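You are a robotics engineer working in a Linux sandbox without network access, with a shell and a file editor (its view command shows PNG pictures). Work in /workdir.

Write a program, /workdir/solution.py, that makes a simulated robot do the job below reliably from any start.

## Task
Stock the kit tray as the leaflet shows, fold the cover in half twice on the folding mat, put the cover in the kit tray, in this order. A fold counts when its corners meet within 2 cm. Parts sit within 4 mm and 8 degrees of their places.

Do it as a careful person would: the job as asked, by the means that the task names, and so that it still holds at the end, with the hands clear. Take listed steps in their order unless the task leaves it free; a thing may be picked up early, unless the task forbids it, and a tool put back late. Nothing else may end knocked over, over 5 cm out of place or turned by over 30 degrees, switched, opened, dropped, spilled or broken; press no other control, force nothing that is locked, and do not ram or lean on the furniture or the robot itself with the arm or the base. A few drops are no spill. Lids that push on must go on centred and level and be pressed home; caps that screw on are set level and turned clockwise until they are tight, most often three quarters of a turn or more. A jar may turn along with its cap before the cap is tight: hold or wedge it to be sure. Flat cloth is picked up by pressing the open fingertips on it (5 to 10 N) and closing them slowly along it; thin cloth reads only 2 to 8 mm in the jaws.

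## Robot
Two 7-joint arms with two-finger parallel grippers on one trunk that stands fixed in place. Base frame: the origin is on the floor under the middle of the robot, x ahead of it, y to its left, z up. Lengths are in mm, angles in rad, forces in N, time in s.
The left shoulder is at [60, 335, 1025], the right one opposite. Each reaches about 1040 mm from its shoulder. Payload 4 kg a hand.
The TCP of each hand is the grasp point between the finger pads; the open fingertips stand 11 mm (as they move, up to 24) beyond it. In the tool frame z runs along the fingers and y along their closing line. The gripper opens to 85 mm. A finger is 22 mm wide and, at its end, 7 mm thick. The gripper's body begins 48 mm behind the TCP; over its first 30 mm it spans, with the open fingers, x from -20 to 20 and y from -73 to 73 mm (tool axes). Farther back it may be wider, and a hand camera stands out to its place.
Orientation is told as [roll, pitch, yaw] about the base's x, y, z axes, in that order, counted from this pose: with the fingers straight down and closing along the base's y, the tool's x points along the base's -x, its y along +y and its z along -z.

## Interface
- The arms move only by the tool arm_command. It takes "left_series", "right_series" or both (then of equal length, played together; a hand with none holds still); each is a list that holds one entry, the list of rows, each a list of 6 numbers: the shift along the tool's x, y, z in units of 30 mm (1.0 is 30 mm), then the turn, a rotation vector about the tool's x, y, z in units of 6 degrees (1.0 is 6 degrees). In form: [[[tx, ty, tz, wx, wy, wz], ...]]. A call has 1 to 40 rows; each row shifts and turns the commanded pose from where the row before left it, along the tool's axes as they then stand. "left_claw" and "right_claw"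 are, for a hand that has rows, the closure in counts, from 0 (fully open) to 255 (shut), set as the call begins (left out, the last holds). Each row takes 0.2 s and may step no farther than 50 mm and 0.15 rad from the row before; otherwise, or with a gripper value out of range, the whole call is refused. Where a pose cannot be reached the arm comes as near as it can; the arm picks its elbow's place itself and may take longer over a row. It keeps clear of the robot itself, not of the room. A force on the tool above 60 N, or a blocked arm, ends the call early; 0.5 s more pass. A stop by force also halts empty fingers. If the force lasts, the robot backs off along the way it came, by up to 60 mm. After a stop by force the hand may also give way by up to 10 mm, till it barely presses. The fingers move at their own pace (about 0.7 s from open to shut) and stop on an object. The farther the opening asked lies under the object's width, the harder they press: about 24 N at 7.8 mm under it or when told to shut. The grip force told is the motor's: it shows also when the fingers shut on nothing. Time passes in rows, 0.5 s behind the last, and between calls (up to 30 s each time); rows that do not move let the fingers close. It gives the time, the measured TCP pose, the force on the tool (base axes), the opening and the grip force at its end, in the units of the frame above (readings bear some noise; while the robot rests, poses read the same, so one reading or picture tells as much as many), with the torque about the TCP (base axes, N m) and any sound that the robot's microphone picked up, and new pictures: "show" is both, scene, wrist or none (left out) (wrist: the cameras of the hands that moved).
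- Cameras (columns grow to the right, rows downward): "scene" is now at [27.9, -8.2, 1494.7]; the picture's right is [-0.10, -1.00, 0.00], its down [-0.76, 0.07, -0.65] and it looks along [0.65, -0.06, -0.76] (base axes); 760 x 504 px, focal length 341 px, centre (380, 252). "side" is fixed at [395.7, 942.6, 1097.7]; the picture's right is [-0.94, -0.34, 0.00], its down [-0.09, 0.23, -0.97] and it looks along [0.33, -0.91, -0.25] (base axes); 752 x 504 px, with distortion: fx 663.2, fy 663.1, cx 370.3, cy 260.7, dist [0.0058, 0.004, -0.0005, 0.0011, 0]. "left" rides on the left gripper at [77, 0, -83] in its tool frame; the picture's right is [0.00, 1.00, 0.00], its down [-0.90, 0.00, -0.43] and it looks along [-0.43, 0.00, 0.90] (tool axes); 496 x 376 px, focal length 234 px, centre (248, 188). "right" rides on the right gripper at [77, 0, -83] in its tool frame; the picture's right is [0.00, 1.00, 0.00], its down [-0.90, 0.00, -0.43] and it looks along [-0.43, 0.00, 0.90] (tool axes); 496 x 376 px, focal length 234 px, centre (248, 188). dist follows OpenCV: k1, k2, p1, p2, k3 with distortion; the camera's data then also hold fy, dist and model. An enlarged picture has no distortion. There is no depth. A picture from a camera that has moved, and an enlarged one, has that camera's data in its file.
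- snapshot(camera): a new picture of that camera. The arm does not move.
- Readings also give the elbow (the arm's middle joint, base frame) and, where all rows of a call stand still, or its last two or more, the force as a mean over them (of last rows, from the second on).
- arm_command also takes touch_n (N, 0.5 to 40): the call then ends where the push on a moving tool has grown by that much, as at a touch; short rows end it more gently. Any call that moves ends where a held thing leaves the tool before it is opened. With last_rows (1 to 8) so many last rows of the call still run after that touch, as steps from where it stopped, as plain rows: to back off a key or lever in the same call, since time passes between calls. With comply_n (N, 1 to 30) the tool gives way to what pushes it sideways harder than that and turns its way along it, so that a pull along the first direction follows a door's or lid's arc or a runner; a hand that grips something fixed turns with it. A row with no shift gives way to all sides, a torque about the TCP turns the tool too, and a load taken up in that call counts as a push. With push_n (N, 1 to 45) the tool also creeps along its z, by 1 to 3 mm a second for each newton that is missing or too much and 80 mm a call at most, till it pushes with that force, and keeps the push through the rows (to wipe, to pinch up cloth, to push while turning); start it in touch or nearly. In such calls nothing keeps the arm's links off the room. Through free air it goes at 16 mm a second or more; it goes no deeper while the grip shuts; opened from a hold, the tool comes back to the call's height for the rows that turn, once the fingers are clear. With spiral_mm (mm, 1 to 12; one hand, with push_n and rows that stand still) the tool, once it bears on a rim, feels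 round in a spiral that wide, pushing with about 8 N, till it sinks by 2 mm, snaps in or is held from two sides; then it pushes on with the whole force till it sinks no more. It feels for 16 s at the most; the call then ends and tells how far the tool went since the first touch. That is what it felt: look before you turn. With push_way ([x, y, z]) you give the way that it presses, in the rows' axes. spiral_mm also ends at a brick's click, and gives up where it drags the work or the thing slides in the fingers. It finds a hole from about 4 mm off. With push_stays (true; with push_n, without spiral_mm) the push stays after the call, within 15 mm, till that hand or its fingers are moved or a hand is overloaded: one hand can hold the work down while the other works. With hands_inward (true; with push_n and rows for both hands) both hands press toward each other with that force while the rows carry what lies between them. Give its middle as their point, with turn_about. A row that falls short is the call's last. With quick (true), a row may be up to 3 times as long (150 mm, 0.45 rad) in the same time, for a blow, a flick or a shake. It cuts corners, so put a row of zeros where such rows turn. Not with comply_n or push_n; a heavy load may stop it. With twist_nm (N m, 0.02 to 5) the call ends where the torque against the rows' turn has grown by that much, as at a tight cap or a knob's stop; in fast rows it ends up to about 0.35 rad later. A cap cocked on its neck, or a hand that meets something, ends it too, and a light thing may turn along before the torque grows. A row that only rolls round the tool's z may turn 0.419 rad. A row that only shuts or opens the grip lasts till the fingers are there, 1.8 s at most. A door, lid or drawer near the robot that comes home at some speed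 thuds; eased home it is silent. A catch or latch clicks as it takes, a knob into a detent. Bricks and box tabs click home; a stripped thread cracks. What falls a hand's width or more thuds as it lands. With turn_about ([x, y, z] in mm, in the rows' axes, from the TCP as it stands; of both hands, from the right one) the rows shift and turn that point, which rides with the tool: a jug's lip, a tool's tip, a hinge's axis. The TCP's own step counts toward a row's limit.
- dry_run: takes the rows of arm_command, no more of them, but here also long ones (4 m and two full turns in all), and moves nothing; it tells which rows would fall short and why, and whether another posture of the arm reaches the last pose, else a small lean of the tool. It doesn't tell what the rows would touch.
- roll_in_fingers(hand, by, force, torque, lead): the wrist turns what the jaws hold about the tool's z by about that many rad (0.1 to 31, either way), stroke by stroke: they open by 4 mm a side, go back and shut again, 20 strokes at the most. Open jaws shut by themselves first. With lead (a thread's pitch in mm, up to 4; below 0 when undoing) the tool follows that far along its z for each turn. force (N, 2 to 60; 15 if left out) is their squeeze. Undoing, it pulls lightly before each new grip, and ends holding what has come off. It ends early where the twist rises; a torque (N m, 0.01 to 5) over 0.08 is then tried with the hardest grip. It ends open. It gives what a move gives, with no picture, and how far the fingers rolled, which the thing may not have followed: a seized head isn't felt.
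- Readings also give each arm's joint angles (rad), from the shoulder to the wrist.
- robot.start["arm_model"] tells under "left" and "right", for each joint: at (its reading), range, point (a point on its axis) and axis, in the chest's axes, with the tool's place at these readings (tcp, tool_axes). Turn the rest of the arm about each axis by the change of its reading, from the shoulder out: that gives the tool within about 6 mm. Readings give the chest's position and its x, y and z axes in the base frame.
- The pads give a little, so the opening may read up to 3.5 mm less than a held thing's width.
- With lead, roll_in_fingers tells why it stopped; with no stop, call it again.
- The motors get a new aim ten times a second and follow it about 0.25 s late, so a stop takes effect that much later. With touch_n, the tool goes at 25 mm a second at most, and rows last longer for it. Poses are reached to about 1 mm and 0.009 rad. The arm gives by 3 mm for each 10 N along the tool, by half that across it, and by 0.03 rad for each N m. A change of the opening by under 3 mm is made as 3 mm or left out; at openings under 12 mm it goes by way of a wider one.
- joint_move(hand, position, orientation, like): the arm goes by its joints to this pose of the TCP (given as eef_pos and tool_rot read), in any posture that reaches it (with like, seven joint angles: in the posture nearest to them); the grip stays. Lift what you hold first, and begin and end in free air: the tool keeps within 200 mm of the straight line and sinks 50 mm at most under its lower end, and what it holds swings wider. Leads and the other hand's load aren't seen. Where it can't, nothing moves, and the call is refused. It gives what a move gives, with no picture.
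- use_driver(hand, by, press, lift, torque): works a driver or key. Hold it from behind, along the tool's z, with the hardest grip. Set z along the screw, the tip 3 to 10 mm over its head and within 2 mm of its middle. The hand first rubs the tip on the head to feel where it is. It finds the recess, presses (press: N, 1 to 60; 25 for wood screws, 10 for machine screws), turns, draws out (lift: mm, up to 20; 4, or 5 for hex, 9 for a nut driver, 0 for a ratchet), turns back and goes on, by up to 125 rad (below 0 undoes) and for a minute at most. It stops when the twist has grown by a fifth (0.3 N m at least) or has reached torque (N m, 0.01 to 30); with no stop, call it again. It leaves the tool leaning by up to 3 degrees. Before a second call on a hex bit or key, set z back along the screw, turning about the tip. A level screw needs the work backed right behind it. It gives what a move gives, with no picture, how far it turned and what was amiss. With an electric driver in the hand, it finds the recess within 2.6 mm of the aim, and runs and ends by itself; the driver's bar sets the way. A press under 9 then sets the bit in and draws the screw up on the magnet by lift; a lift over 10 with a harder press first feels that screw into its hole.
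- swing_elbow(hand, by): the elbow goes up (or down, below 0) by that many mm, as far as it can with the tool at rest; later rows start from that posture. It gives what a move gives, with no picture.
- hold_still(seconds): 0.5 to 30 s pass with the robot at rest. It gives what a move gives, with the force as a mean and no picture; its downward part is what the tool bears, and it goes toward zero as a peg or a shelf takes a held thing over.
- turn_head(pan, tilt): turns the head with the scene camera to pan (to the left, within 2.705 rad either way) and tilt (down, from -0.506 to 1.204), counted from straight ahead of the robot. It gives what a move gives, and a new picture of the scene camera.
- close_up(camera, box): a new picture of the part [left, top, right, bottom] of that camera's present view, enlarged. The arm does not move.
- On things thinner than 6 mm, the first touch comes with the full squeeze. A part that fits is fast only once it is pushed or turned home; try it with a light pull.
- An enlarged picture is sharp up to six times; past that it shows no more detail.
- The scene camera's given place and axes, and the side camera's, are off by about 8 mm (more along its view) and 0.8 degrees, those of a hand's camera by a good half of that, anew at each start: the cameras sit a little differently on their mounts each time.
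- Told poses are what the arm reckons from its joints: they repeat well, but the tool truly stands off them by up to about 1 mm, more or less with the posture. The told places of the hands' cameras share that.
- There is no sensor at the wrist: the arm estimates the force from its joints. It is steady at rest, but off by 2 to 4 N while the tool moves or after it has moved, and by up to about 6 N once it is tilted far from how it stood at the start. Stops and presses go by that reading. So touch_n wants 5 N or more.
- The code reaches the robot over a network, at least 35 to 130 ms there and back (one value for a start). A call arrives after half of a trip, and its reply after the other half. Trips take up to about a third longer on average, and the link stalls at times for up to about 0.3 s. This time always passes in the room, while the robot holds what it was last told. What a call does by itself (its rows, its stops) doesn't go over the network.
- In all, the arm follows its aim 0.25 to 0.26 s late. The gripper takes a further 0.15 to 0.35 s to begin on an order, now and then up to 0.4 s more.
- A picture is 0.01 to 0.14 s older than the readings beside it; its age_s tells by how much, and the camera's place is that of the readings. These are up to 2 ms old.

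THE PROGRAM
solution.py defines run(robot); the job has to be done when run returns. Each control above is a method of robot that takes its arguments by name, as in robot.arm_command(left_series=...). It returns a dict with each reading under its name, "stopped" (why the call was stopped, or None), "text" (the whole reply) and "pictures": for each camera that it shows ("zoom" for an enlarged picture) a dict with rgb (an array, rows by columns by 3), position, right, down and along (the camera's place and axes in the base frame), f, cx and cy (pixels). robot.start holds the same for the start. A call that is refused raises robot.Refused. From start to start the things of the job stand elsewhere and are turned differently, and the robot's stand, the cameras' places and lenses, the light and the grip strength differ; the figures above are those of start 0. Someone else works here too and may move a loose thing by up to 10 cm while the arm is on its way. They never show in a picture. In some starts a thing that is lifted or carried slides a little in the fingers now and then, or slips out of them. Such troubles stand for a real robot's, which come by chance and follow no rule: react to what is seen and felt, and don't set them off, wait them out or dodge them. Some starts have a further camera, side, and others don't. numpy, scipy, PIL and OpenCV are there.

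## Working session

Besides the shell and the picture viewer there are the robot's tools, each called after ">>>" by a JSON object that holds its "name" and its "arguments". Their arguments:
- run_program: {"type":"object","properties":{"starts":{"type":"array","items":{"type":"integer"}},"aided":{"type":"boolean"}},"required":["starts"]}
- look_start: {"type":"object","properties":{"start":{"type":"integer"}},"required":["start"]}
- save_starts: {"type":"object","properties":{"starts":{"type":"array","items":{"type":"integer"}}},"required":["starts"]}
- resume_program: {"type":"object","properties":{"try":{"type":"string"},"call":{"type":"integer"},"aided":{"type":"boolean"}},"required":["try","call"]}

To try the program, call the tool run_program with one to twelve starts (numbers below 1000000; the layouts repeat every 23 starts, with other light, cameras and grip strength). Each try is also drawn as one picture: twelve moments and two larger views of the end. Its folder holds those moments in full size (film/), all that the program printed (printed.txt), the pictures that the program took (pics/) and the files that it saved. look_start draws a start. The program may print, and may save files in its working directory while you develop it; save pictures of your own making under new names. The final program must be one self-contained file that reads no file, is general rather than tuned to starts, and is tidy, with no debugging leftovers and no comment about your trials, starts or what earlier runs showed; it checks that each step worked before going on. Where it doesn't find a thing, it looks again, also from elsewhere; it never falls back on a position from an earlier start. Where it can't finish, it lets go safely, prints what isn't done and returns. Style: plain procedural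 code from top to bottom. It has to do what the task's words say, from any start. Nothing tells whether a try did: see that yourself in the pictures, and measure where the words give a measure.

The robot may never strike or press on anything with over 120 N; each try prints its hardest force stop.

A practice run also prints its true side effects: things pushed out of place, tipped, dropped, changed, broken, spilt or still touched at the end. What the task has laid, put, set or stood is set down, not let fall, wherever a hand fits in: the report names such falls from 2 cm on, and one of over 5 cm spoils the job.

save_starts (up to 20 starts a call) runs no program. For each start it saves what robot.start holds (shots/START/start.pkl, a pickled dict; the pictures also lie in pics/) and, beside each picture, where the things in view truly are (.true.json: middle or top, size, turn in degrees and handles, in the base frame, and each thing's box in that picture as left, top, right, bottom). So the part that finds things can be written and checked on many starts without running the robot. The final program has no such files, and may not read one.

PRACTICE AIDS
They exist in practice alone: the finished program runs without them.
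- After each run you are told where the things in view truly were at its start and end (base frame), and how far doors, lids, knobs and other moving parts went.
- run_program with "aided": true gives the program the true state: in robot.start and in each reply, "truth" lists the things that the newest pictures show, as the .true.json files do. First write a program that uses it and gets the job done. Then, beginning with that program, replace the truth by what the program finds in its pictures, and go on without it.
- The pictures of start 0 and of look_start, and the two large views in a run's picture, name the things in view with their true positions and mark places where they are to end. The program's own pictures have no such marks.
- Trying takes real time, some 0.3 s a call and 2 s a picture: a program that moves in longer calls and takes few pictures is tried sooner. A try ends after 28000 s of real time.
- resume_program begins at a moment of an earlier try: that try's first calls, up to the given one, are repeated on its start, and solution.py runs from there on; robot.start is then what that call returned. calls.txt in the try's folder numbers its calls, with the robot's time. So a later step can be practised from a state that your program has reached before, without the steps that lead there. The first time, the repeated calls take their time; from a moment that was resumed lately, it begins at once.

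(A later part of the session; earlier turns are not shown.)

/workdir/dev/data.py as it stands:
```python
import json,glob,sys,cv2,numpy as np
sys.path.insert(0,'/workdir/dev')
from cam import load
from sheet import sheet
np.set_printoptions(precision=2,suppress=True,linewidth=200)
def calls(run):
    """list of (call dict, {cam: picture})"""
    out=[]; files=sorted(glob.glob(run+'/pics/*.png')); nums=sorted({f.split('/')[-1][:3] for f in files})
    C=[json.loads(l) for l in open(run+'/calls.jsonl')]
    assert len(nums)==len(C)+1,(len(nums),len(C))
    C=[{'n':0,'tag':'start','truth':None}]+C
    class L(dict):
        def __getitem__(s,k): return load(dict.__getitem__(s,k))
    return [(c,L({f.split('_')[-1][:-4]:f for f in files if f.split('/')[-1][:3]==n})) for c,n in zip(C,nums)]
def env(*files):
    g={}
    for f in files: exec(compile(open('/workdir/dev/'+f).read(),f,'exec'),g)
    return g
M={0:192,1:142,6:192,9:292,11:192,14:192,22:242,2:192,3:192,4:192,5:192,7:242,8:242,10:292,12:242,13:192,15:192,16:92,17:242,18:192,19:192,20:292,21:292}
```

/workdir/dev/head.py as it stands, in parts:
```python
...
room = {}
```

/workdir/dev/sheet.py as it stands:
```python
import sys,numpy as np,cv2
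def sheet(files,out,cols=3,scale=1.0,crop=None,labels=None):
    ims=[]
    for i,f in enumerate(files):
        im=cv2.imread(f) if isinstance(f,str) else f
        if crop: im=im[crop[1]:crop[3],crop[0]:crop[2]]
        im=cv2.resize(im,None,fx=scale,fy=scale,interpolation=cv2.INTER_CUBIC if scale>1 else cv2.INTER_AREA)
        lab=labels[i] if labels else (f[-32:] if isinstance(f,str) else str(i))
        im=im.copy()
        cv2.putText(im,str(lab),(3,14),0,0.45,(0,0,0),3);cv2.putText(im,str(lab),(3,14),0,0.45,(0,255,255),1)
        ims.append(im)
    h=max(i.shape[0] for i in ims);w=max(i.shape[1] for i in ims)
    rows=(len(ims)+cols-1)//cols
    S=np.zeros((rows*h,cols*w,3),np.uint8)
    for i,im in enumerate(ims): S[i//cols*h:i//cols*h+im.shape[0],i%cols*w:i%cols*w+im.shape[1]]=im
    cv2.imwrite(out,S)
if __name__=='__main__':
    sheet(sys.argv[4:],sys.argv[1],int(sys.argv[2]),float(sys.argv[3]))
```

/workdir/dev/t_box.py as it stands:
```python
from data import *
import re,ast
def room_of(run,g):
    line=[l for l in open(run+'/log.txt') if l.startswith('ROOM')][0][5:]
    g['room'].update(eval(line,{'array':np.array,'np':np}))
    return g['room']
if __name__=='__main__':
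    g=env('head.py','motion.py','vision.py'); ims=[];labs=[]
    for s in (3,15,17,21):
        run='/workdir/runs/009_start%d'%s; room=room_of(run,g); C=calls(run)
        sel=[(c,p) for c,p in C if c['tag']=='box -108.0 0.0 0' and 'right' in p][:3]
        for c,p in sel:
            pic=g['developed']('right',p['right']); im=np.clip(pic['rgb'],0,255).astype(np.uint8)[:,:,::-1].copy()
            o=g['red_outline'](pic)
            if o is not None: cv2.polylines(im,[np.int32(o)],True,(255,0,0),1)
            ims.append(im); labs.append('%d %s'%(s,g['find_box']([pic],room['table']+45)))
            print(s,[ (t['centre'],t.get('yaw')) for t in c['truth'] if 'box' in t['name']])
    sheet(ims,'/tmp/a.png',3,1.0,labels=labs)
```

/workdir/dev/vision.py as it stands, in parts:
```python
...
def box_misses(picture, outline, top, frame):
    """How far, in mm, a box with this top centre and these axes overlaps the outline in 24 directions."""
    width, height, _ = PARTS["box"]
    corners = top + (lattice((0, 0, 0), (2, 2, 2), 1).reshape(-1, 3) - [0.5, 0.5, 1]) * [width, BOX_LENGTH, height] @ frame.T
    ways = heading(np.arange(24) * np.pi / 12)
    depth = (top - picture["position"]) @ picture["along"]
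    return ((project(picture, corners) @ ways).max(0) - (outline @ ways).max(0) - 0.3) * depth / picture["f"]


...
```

View /tmp/a.png

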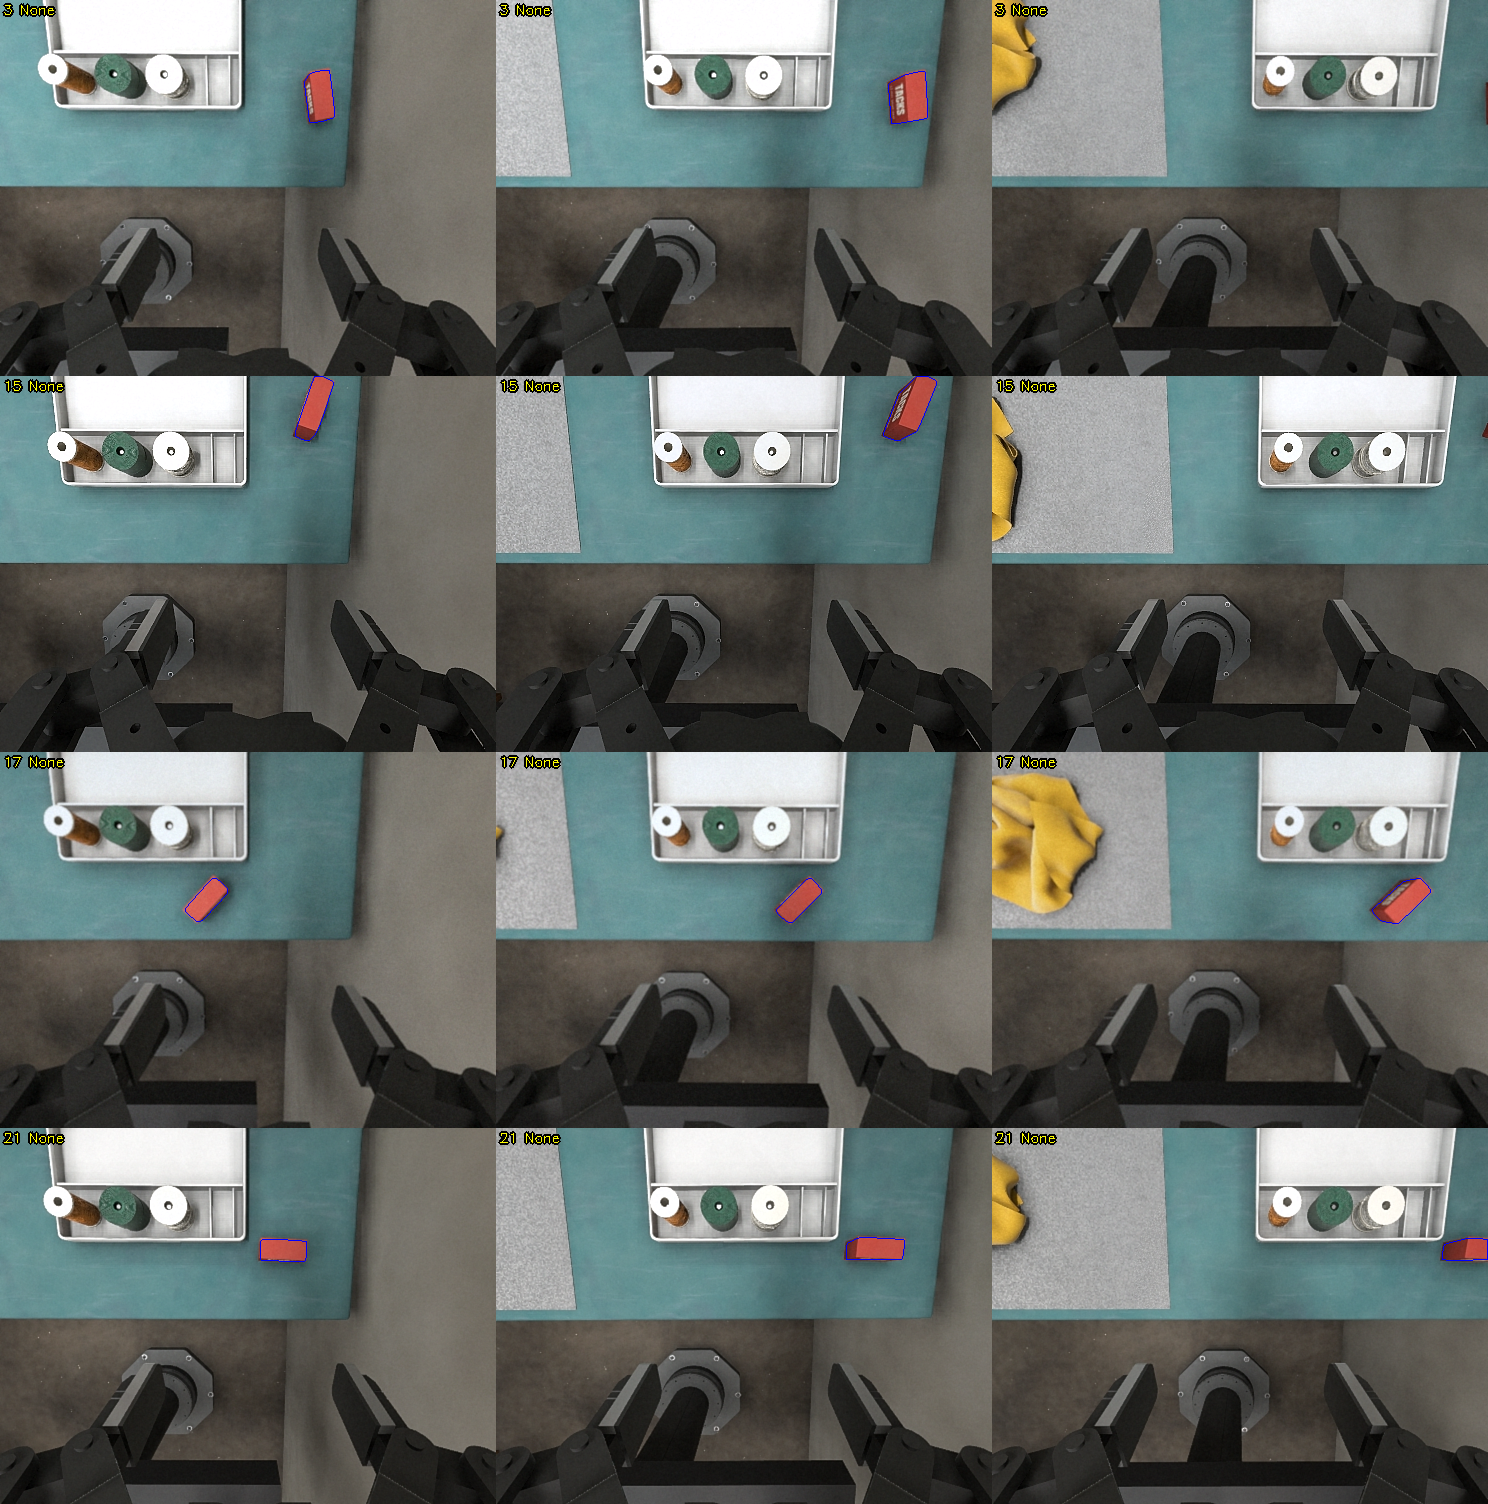

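```bash
cd /workdir/dev && cat > t_box2.py <<'EOF'
from t_box import *
from scipy.optimize import least_squares
g=env('head.py','motion.py','vision.py'); D=[]
for s in (0,3,6,7,9,15,17,21):
    run='/workdir/runs/009_start%d'%s; room=room_of(run,g); C=calls(run)
    first=[i for i,(c,p) in enumerate(C) if c['tag'] and c['tag'].startswith('box')][0]
    for c,p in C[first:]:
        if 'right' not in p: continue
        tb=[t for t in c['truth'] if 'box' in t['name']]
        if not tb or tb[0]['centre'][2]>764: continue
        pic=g['developed']('right',p['right']); o=g['red_outline'](pic)
        if o is None or o.min()<2 or o[:,0].max()>493: continue
        D.append((s,c['n'],pic,o,np.array(tb[0]['centre']),np.radians(tb[0]['yaw']),room['table'],c['now']['right_gripper_width']))
print(tb)
import pickle; pickle.dump([(a,b,{k:v for k,v in c.items() if k!='rgb'},*r) for a,b,c,*r in D],open('box.pkl','wb'))
for s,n,pic,o,c,yaw,table,w in D[::3]:
    fit=least_squares(lambda st:g['box_misses'](pic,o,g['at_level'](st,table+45),g['turn'](g['UP']*st[2])),np.r_[c[:2],yaw],loss='soft_l1',x_scale=[1,1,.03])
    print(s,n,int(pic['position'][2]),w,fit.x-np.r_[c[:2],yaw],'mean %.1f p80 %.1f'%(fit.fun.mean(),np.percentile(abs(fit.fun),80)),np.round(fit.fun[:12],1))
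EOF
python3 t_box2.py
```

```text
[{'name': 'tack box', 'centre': [661.0, -354.0, 824.0], 'size': [30.0, 70.0, 45.0], 'yaw': 90.0, 'tilt': 0, 'foot_top_z': [802.0, 847.0]}]
0 110 1146 85.1 [-0.85 -0.38  0.01] mean 1.8 p80 2.6 [1.9 2.3 2.6 2.7 1.5 0.1 1.6 2.1 2.5 2.6 1.9 1.1]
0 120 1096 85.1 [-0.86 -0.25  0.01] mean 1.7 p80 2.3 [1.8 2.  2.  1.9 1.6 0.3 2.3 2.5 2.5 2.3 1.9 0.7]
0 131 946 48.3 [-0.81 -1.56 -0.01] mean 1.3 p80 1.8 [0.  1.1 1.8 2.  2.1 2.  1.7 1.7 1.8 1.8 1.4 0.8]
3 110 1148 85.1 [-2.59  0.13  0.03] mean 2.1 p80 2.9 [2.3 2.5 2.5 2.3 1.4 1.  3.  3.5 3.7 3.7 2.8 1.7]
3 120 1100 85.1 [-2.7   0.54  0.01] mean 1.9 p80 2.6 [1.7 1.8 1.8 1.6 1.3 1.3 2.8 3.1 3.2 3.1 2.7 2.1]
3 130 1150 85.1 [-2.71  0.54  0.03] mean 2.3 p80 3.1 [3.  3.1 3.1 2.8 1.7 0.7 3.1 3.3 3.3 3.  2.5 1.8]
3 140 1099 85.1 [-2.48  0.24  0.03] mean 1.9 p80 2.7 [2.3 2.4 2.3 2.  1.1 1.1 3.4 3.6 3.5 3.1 2.6 1.2]
6 178 935 85.2 [1.09 2.17 0.  ] mean 0.9 p80 1.3 [0.6 0.5 0.9 1.3 1.4 1.3 0.3 1.6 1.9 1.7 1.3 0.6]
6 192 1154 85.2 [-1.61  0.45 -0.02] mean 1.8 p80 2.3 [-0.   2.   2.3  2.4  2.3  2.   1.2  1.8  2.3  2.6  2.   1.4]
6 198 1154 85.2 [ 5.3   2.65 -0.02] mean 14.0 p80 24.8 [ 0.5  6.9 13.8 19.9 23.9 26.3 28.1 33.6 36.7 30.4 21.1 12.7]
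6 204 909 48.4 [-1.21  0.16 -0.01] mean 0.9 p80 1.4 [0.5 0.4 1.1 1.4 1.6 1.7 1.2 1.4 1.5 1.4 1.  0.5]
7 111 947 48.1 [-3.2  -0.88 -0.02] mean 0.6 p80 0.9 [-0.1 -0.1  0.5  1.   1.2  0.9  0.7  0.8  0.8  0.8  0.6  0.1]
9 109 1010 85.2 [-2.19 -0.99 -0.01] mean 1.7 p80 2.4 [1.2 1.5 1.7 1.7 1.5 1.1 2.4 2.  1.5 1.8 1.8 1.2]
9 116 879 30.0 [-0.73 -1.27 -0.01] mean 0.9 p80 1.3 [0.2 0.6 1.  1.3 1.3 1.3 1.1 1.4 1.6 1.7 1.5 0.5]
15 151 1151 85.1 [-1.01 -0.81  0.04] mean 2.1 p80 2.9 [1.8 0.2 2.4 2.8 2.9 2.1 1.  1.2 2.6 3.3 3.2 2.8]
17 128 1145 85.2 [-1.76  1.04 -0.  ] mean 2.1 p80 3.0 [3.9 2.9 1.7 0.4 1.3 2.2 3.  2.  1.8 0.6 2.7 3.5]
17 136 1095 85.2 [-0.41  0.61 -0.03] mean 2.2 p80 3.4 [4.9 4.6 3.9 1.6 1.5 0.6 1.5 1.6 1.5 0.6 1.7 2.7]
17 142 1095 85.2 [-0.89  1.1   0.02] mean 2.4 p80 3.2 [3.  2.4 1.6 0.7 2.1 2.5 2.7 2.  1.1 0.7 1.2 1.6]
17 150 1144 85.2 [-2.68  1.45  0.03] mean 2.6 p80 3.4 [2.8 2.4 1.7 0.9 2.8 3.2 3.3 3.  2.8 2.4 3.4 4.2]
17 158 1094 85.2 [-1.67  1.29 -0.  ] mean 1.9 p80 2.6 [3.  2.5 1.8 0.9 1.1 1.5 1.8 1.2 1.6 1.6 2.5 3.3]
21 120 1145 85.3 [-0.36  0.87  0.03] mean 2.0 p80 2.9 [1.5 1.4 1.4 1.3 0.6 0.6 2.5 3.5 4.3 4.7 4.3 3.5]
21 130 1095 85.3 [-0.1   1.14  0.02] mean 1.6 p80 2.0 [1.1 0.8 1.3 1.7 1.1 0.9 1.1 2.3 2.9 3.3 3.  2.4]
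21 138 1005 85.3 [-0.54  1.6   0.03] mean 2.0 p80 2.6 [1.2 1.  1.4 1.8 1.6 1.3 0.9 3.  2.9 2.1 2.4 2.5]
21 148 873 29.9 [ 0.52  0.91 -0.01] mean 1.0 p80 1.6 [0.5 0.9 1.3 1.6 1.8 1.6 1.3 1.5 1.6 1.6 1.3 0.9]
```

```bash
cd /workdir/dev && python3 - <<'EOF'
s=open('vision.py').read()
s=s.replace('''(outline @ ways).max(0) - 0.3) * depth / picture["f"]''','''(outline @ ways).max(0) - 1.3) * depth / picture["f"] - 0.4''')
open('vision.py','w').write(s)
EOF
python3 t_box2.py | cut -c1-75 | head -14; cat exp_common.py exp2.py; ls ../runs/006_start0/pics | head -50 | tr '\n' ' '; python3 -c "import mujoco" ; python3 -c "import numba"; python3 -c "import torch"; which gcc g++ cc
```

```text
[{'name': 'tack box', 'centre': [661.0, -354.0, 824.0], 'size': [30.0, 70.0
0 110 1146 85.1 [-0.61 -0.78 -0.02] mean 0.0 p80 0.8 [-0.6  0.   0.5  0.7 -
0 120 1096 85.1 [-0.62 -0.57 -0.01] mean 0.1 p80 0.7 [-0.3 -0.   0.1  0.1 -
0 131 946 48.3 [-0.42 -1.29 -0.01] mean 0.1 p80 0.7 [-1.2 -0.3  0.3  0.5  0
3 110 1148 85.1 [-2.06 -0.19  0.01] mean 0.3 p80 1.1 [ 0.1  0.3  0.3  0.2 -
3 120 1100 85.1 [-2.21  0.05  0.01] mean 0.3 p80 0.9 [ 0.3  0.3  0.2 -0.1 -
3 130 1150 85.1 [-2.09  0.29  0.  ] mean 0.4 p80 1.1 [ 0.3  0.5  0.6  0.4 -
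3 140 1099 85.1 [-1.9  -0.08  0.01] mean 0.3 p80 0.9 [ 0.3  0.4  0.3  0.  -
6 178 935 85.2 [ 1.17  2.61 -0.01] mean -0.2 p80 0.6 [-0.4 -0.8 -0.3  0.1  
6 192 1154 85.2 [-1.4   0.68  0.  ] mean -0.1 p80 0.7 [-1.7  0.2  0.4  0.4 
6 198 1154 85.2 [25.68  1.2  -0.02] mean 11.9 p80 20.5 [-0.1  1.2  3.4  5.2
6 204 909 48.4 [-0.8   0.19 -0.01] mean -0.1 p80 0.6 [-0.7 -0.7 -0.1  0.2  
7 111 947 48.1 [-3.05 -0.74 -0.01] mean -0.6 p80 1.0 [-1.5 -1.2 -0.7 -0.2 -
9 109 1010 85.2 [-2.23 -1.46 -0.02] mean 0.3 p80 0.8 [ 0.1  0.4  0.6  0.6  


def project(p, X):
    d = np.asarray(X, float) - p['position']
    z = d @ p['along']
    return np.stack([p['cx'] + p['f'] * (d @ p['right']) / z, p['cy'] + p['f'] * (d @ p['down']) / z], -1)
def zoom(robot, X):
    p = room['scene']
    uv = project(p, X)
    a, b = np.maximum(uv.min(0), 0), np.minimum(uv.max(0), p['rgb'].shape[1::-1])
    return robot.close_up(camera='scene', box=[int(a[0]), int(a[1]), int(b[0]), int(b[1])])['pictures']['zoom']
def look(robot):
    m = room['m']
    return zoom(robot, [[x, m + y, 742] for x in (480, 980) for y in (-350, 330)])
def setup(robot):
    note(robot.start)
    room['arm_model'] = robot.start['arm_model']
    robot.snapshot(camera='scene')
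    T = _D['truth']
    if 'folding mat' in T: room['m'] = T['folding mat']['top'][1]
    else: room['m'] = T['kit tray'].get('centre', T['kit tray'].get('top'))[1] + 540
    room['wall'] = room['m'] - 877
    room['scene'] = note(robot.turn_head(pan=float(np.arctan2(room['m'] - 30, 690)), tilt=0.83))['pictures']['scene']
def pinch_pose(hand, tip, outward, inset=10, width=40):
    best = None
    for off in (0, 0.2, -0.2, 0.4, -0.4, 0.6, -0.6, 0.8, -0.8, 1.1, -1.1, 1.4, -1.4):
        a = bearing(outward) + off
        g = np.r_[tip[:2] - outward * (inset + 8 * abs(off)), 742 + 24]
        yaw = yaw_for(hand, a)
        p = reaching(hand, g + 60 * UP, yaw, way=heading(a + np.pi / 2), most=0.8)
        if p is None: continue
        cost = abs(off) + 1.5 * norm(p[4:])
        if best is None or cost < best[0]:
            lean = norm(p[4:]); z = axes(p)[:, 2]
            p[:3] = np.r_[g[:2], 742 + 11 * np.sin(lean)] - z * tip_length(width)
            best = cost, p
    return best[1]
def pinch(robot, poses, width=40, force=7, show='wrist'):
    far = {h: p[3] for h, p in poses.items() if abs(p[3] - here(h)[3]) > 0.8}
    if far: spin(robot, far)
    move(robot, {h: [shifted(p, z=max(60, min(here(h)[2] - p[2], 110))), shifted(p, z=60)] for h, p in poses.items()}, grip={h: width for h in poses})
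    move(robot, {h: shifted(p, z=4) for h, p in poses.items()}, step=30)
    for h, p in poses.items():
        way = (axes(p).T @ -UP).tolist()
        stay(robot, [h], 2, push_n=force, push_way=way)
        stay(robot, [h], 4, grip={h: 0}, push_n=force, push_way=way, show=show)
def park(robot, hands=('left', 'right')):
    P = {'left': vec(430, 600, 1000, np.pi, 0, 0), 'right': vec(480, -300, 1000, -np.pi, 0, 0)}
    move(robot, {h: P[h] for h in hands})
def release(robot, hands, width=40):
    stay(robot, hands, 3, grip={h: width for h in hands})
    move(robot, {h: reaching(h, here(h)[:3] + 110 * UP, here(h)[3]) for h in hands})
def corners(): return np.array(cover()['own_corners'])
def R_(h, x, y, z, yaw, **k):
    p = reaching(h, vec(x, y, z), yaw, **k)
    assert p is not None, (h, x, y, z)
    return p


def run(robot):
    robot = Spy(robot); setup(robot); m = room['m']
    spin(robot, {'left': np.pi, 'right': -np.pi})
    park(robot); look(robot)
    C = corners(); mid = np.array(cover()['centre'])
    k = np.argmax(np.linalg.norm((C - mid)[:, :2], axis=1))
    TAG('pinch A', k)
    pinch(robot, {'left': pinch_pose('left', C[k], unit((C[k] - mid)[:2]))})
    yaw = here('left')[3]
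    y0 = min(m - 230, 20)
    move(robot, {'left': [R_('left', *(here('left')[:3] + 150 * UP), yaw), R_('left', 620, y0 + 60, 1290, np.pi)]}, rest=5)
    TAG('lay')
    move(robot, {'left': [R_('left', 620, y0 - 10, 1250, np.pi), R_('left', 620, y0 + 150, 1130, np.pi), R_('left', 620, y0 + 380, 920, np.pi), R_('left', 620, y0 + 520, 800, np.pi)]}, step=35)
    look(robot)
    C = corners(); c = C[(k + 2) % 4]
    TAG('pinch C')
    pinch(robot, {'right': pinch_pose('right', c, unit((c - here('left')[:3])[:2]))})
    yc = (here('left')[1] + here('right')[1]) / 2
    yl, yr = here('left')[3], here('right')[3]
    def both(x, z, half, yl, yr): return R_('left', x, yc + half, z, yl), R_('right', x, yc - half, z, yr)
    def carry(W, **kw): move(robot, {'left': [w[0] for w in W], 'right': [w[1] for w in W]}, **kw)
    TAG('diagonal')
    carry([both(640, 900, 205, yl, yr), both(780, 1060, 215, np.pi, -np.pi)], rest=4)
    zoom(robot, [[780, yc + y, z] for y in (-280, 280) for z in (1100, 740)])
    carry([both(800, 1010, 215, np.pi, -np.pi), both(700, 900, 215, np.pi, -np.pi), both(600, 810, 215, np.pi, -np.pi), both(560, 780, 215, np.pi, -np.pi)], step=30)
    release(robot, ['left', 'right'])
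    park(robot); look(robot)
    C = corners()
    j = min(((k + 1) % 4, (k + 3) % 4), key=lambda j: C[j][1])
    TAG('pinch A and', j)
    a, b, c = C[k][:2], C[j][:2], C[(k + 2) % 4][:2]
    pinch(robot, {'left': pinch_pose('left', a, unit(unit(a - b) + unit(a - c))), 'right': pinch_pose('right', b, unit(unit(b - a) + unit(b - c)))})
    yl, yr = here('left')[3], here('right')[3]
    move(robot, {h: R_(h, *(here(h)[:3] + 100 * UP), here(h)[3]) for h in ('left', 'right')})
    yc = m - 30
    TAG('edge')
    carry([both(720, 1100, 170, yl, yr), both(820, 1100, 178, yl, yr)], rest=4)
    zoom(robot, [[820, yc + y, z] for y in (-280, 280) for z in (1140, 740)])
    carry([both(850, 1060, 178, yl, yr), both(740, 940, 178, yl, yr), both(620, 830, 178, yl, yr), both(550, 778, 178, yl, yr)], step=30)
    release(robot, ['left', 'right'])
    park(robot); look(robot)
    print('calls', _D['n'])
000_left.json 000_left.png 000_right.json 000_right.png 000_scene.json 000_scene.png 000_side.json 000_side.png 001_scene.json 001_scene.png 002_scene.json 002_scene.png 006_zoom.json 006_zoom.png 011_left.json 011_left.png 016_zoom.json 016_zoom.png 020_right.json 020_right.png 023_zoom.json 023_zoom.png 030_zoom.json 030_zoom.png 036_left.json 036_left.png 039_right.json 039_right.png 043_zoom.json 043_zoom.png 051_zoom.json 051_zoom.png Traceback (most recent call last):
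  File "<string>", line 1, in <module>
    import numba
ModuleNotFoundError: No module named 'numba'
Traceback (most recent call last):
  File "<string>", line 1, in <module>
    import torch
ModuleNotFoundError: No module named 'torch'
which: no gcc in (/usr/local/sbin:/usr/local/bin:/usr/sbin:/usr/bin:/sbin:/bin)
which: no g++ in (/usr/local/sbin:/usr/local/bin:/usr/sbin:/usr/bin:/sbin:/bin)
which: no cc in (/usr/local/sbin:/usr/local/bin:/usr/sbin:/usr/bin:/sbin:/bin)
```

```bash
cd /workdir && python3 -c "import mujoco; print(mujoco.__version__)"; python3 dev/sheet.py /tmp/a.png 2 1.0 runs/006_start0/pics/{006,016,023,030,043,051}_zoom.png
```

```text
3.10.0
```

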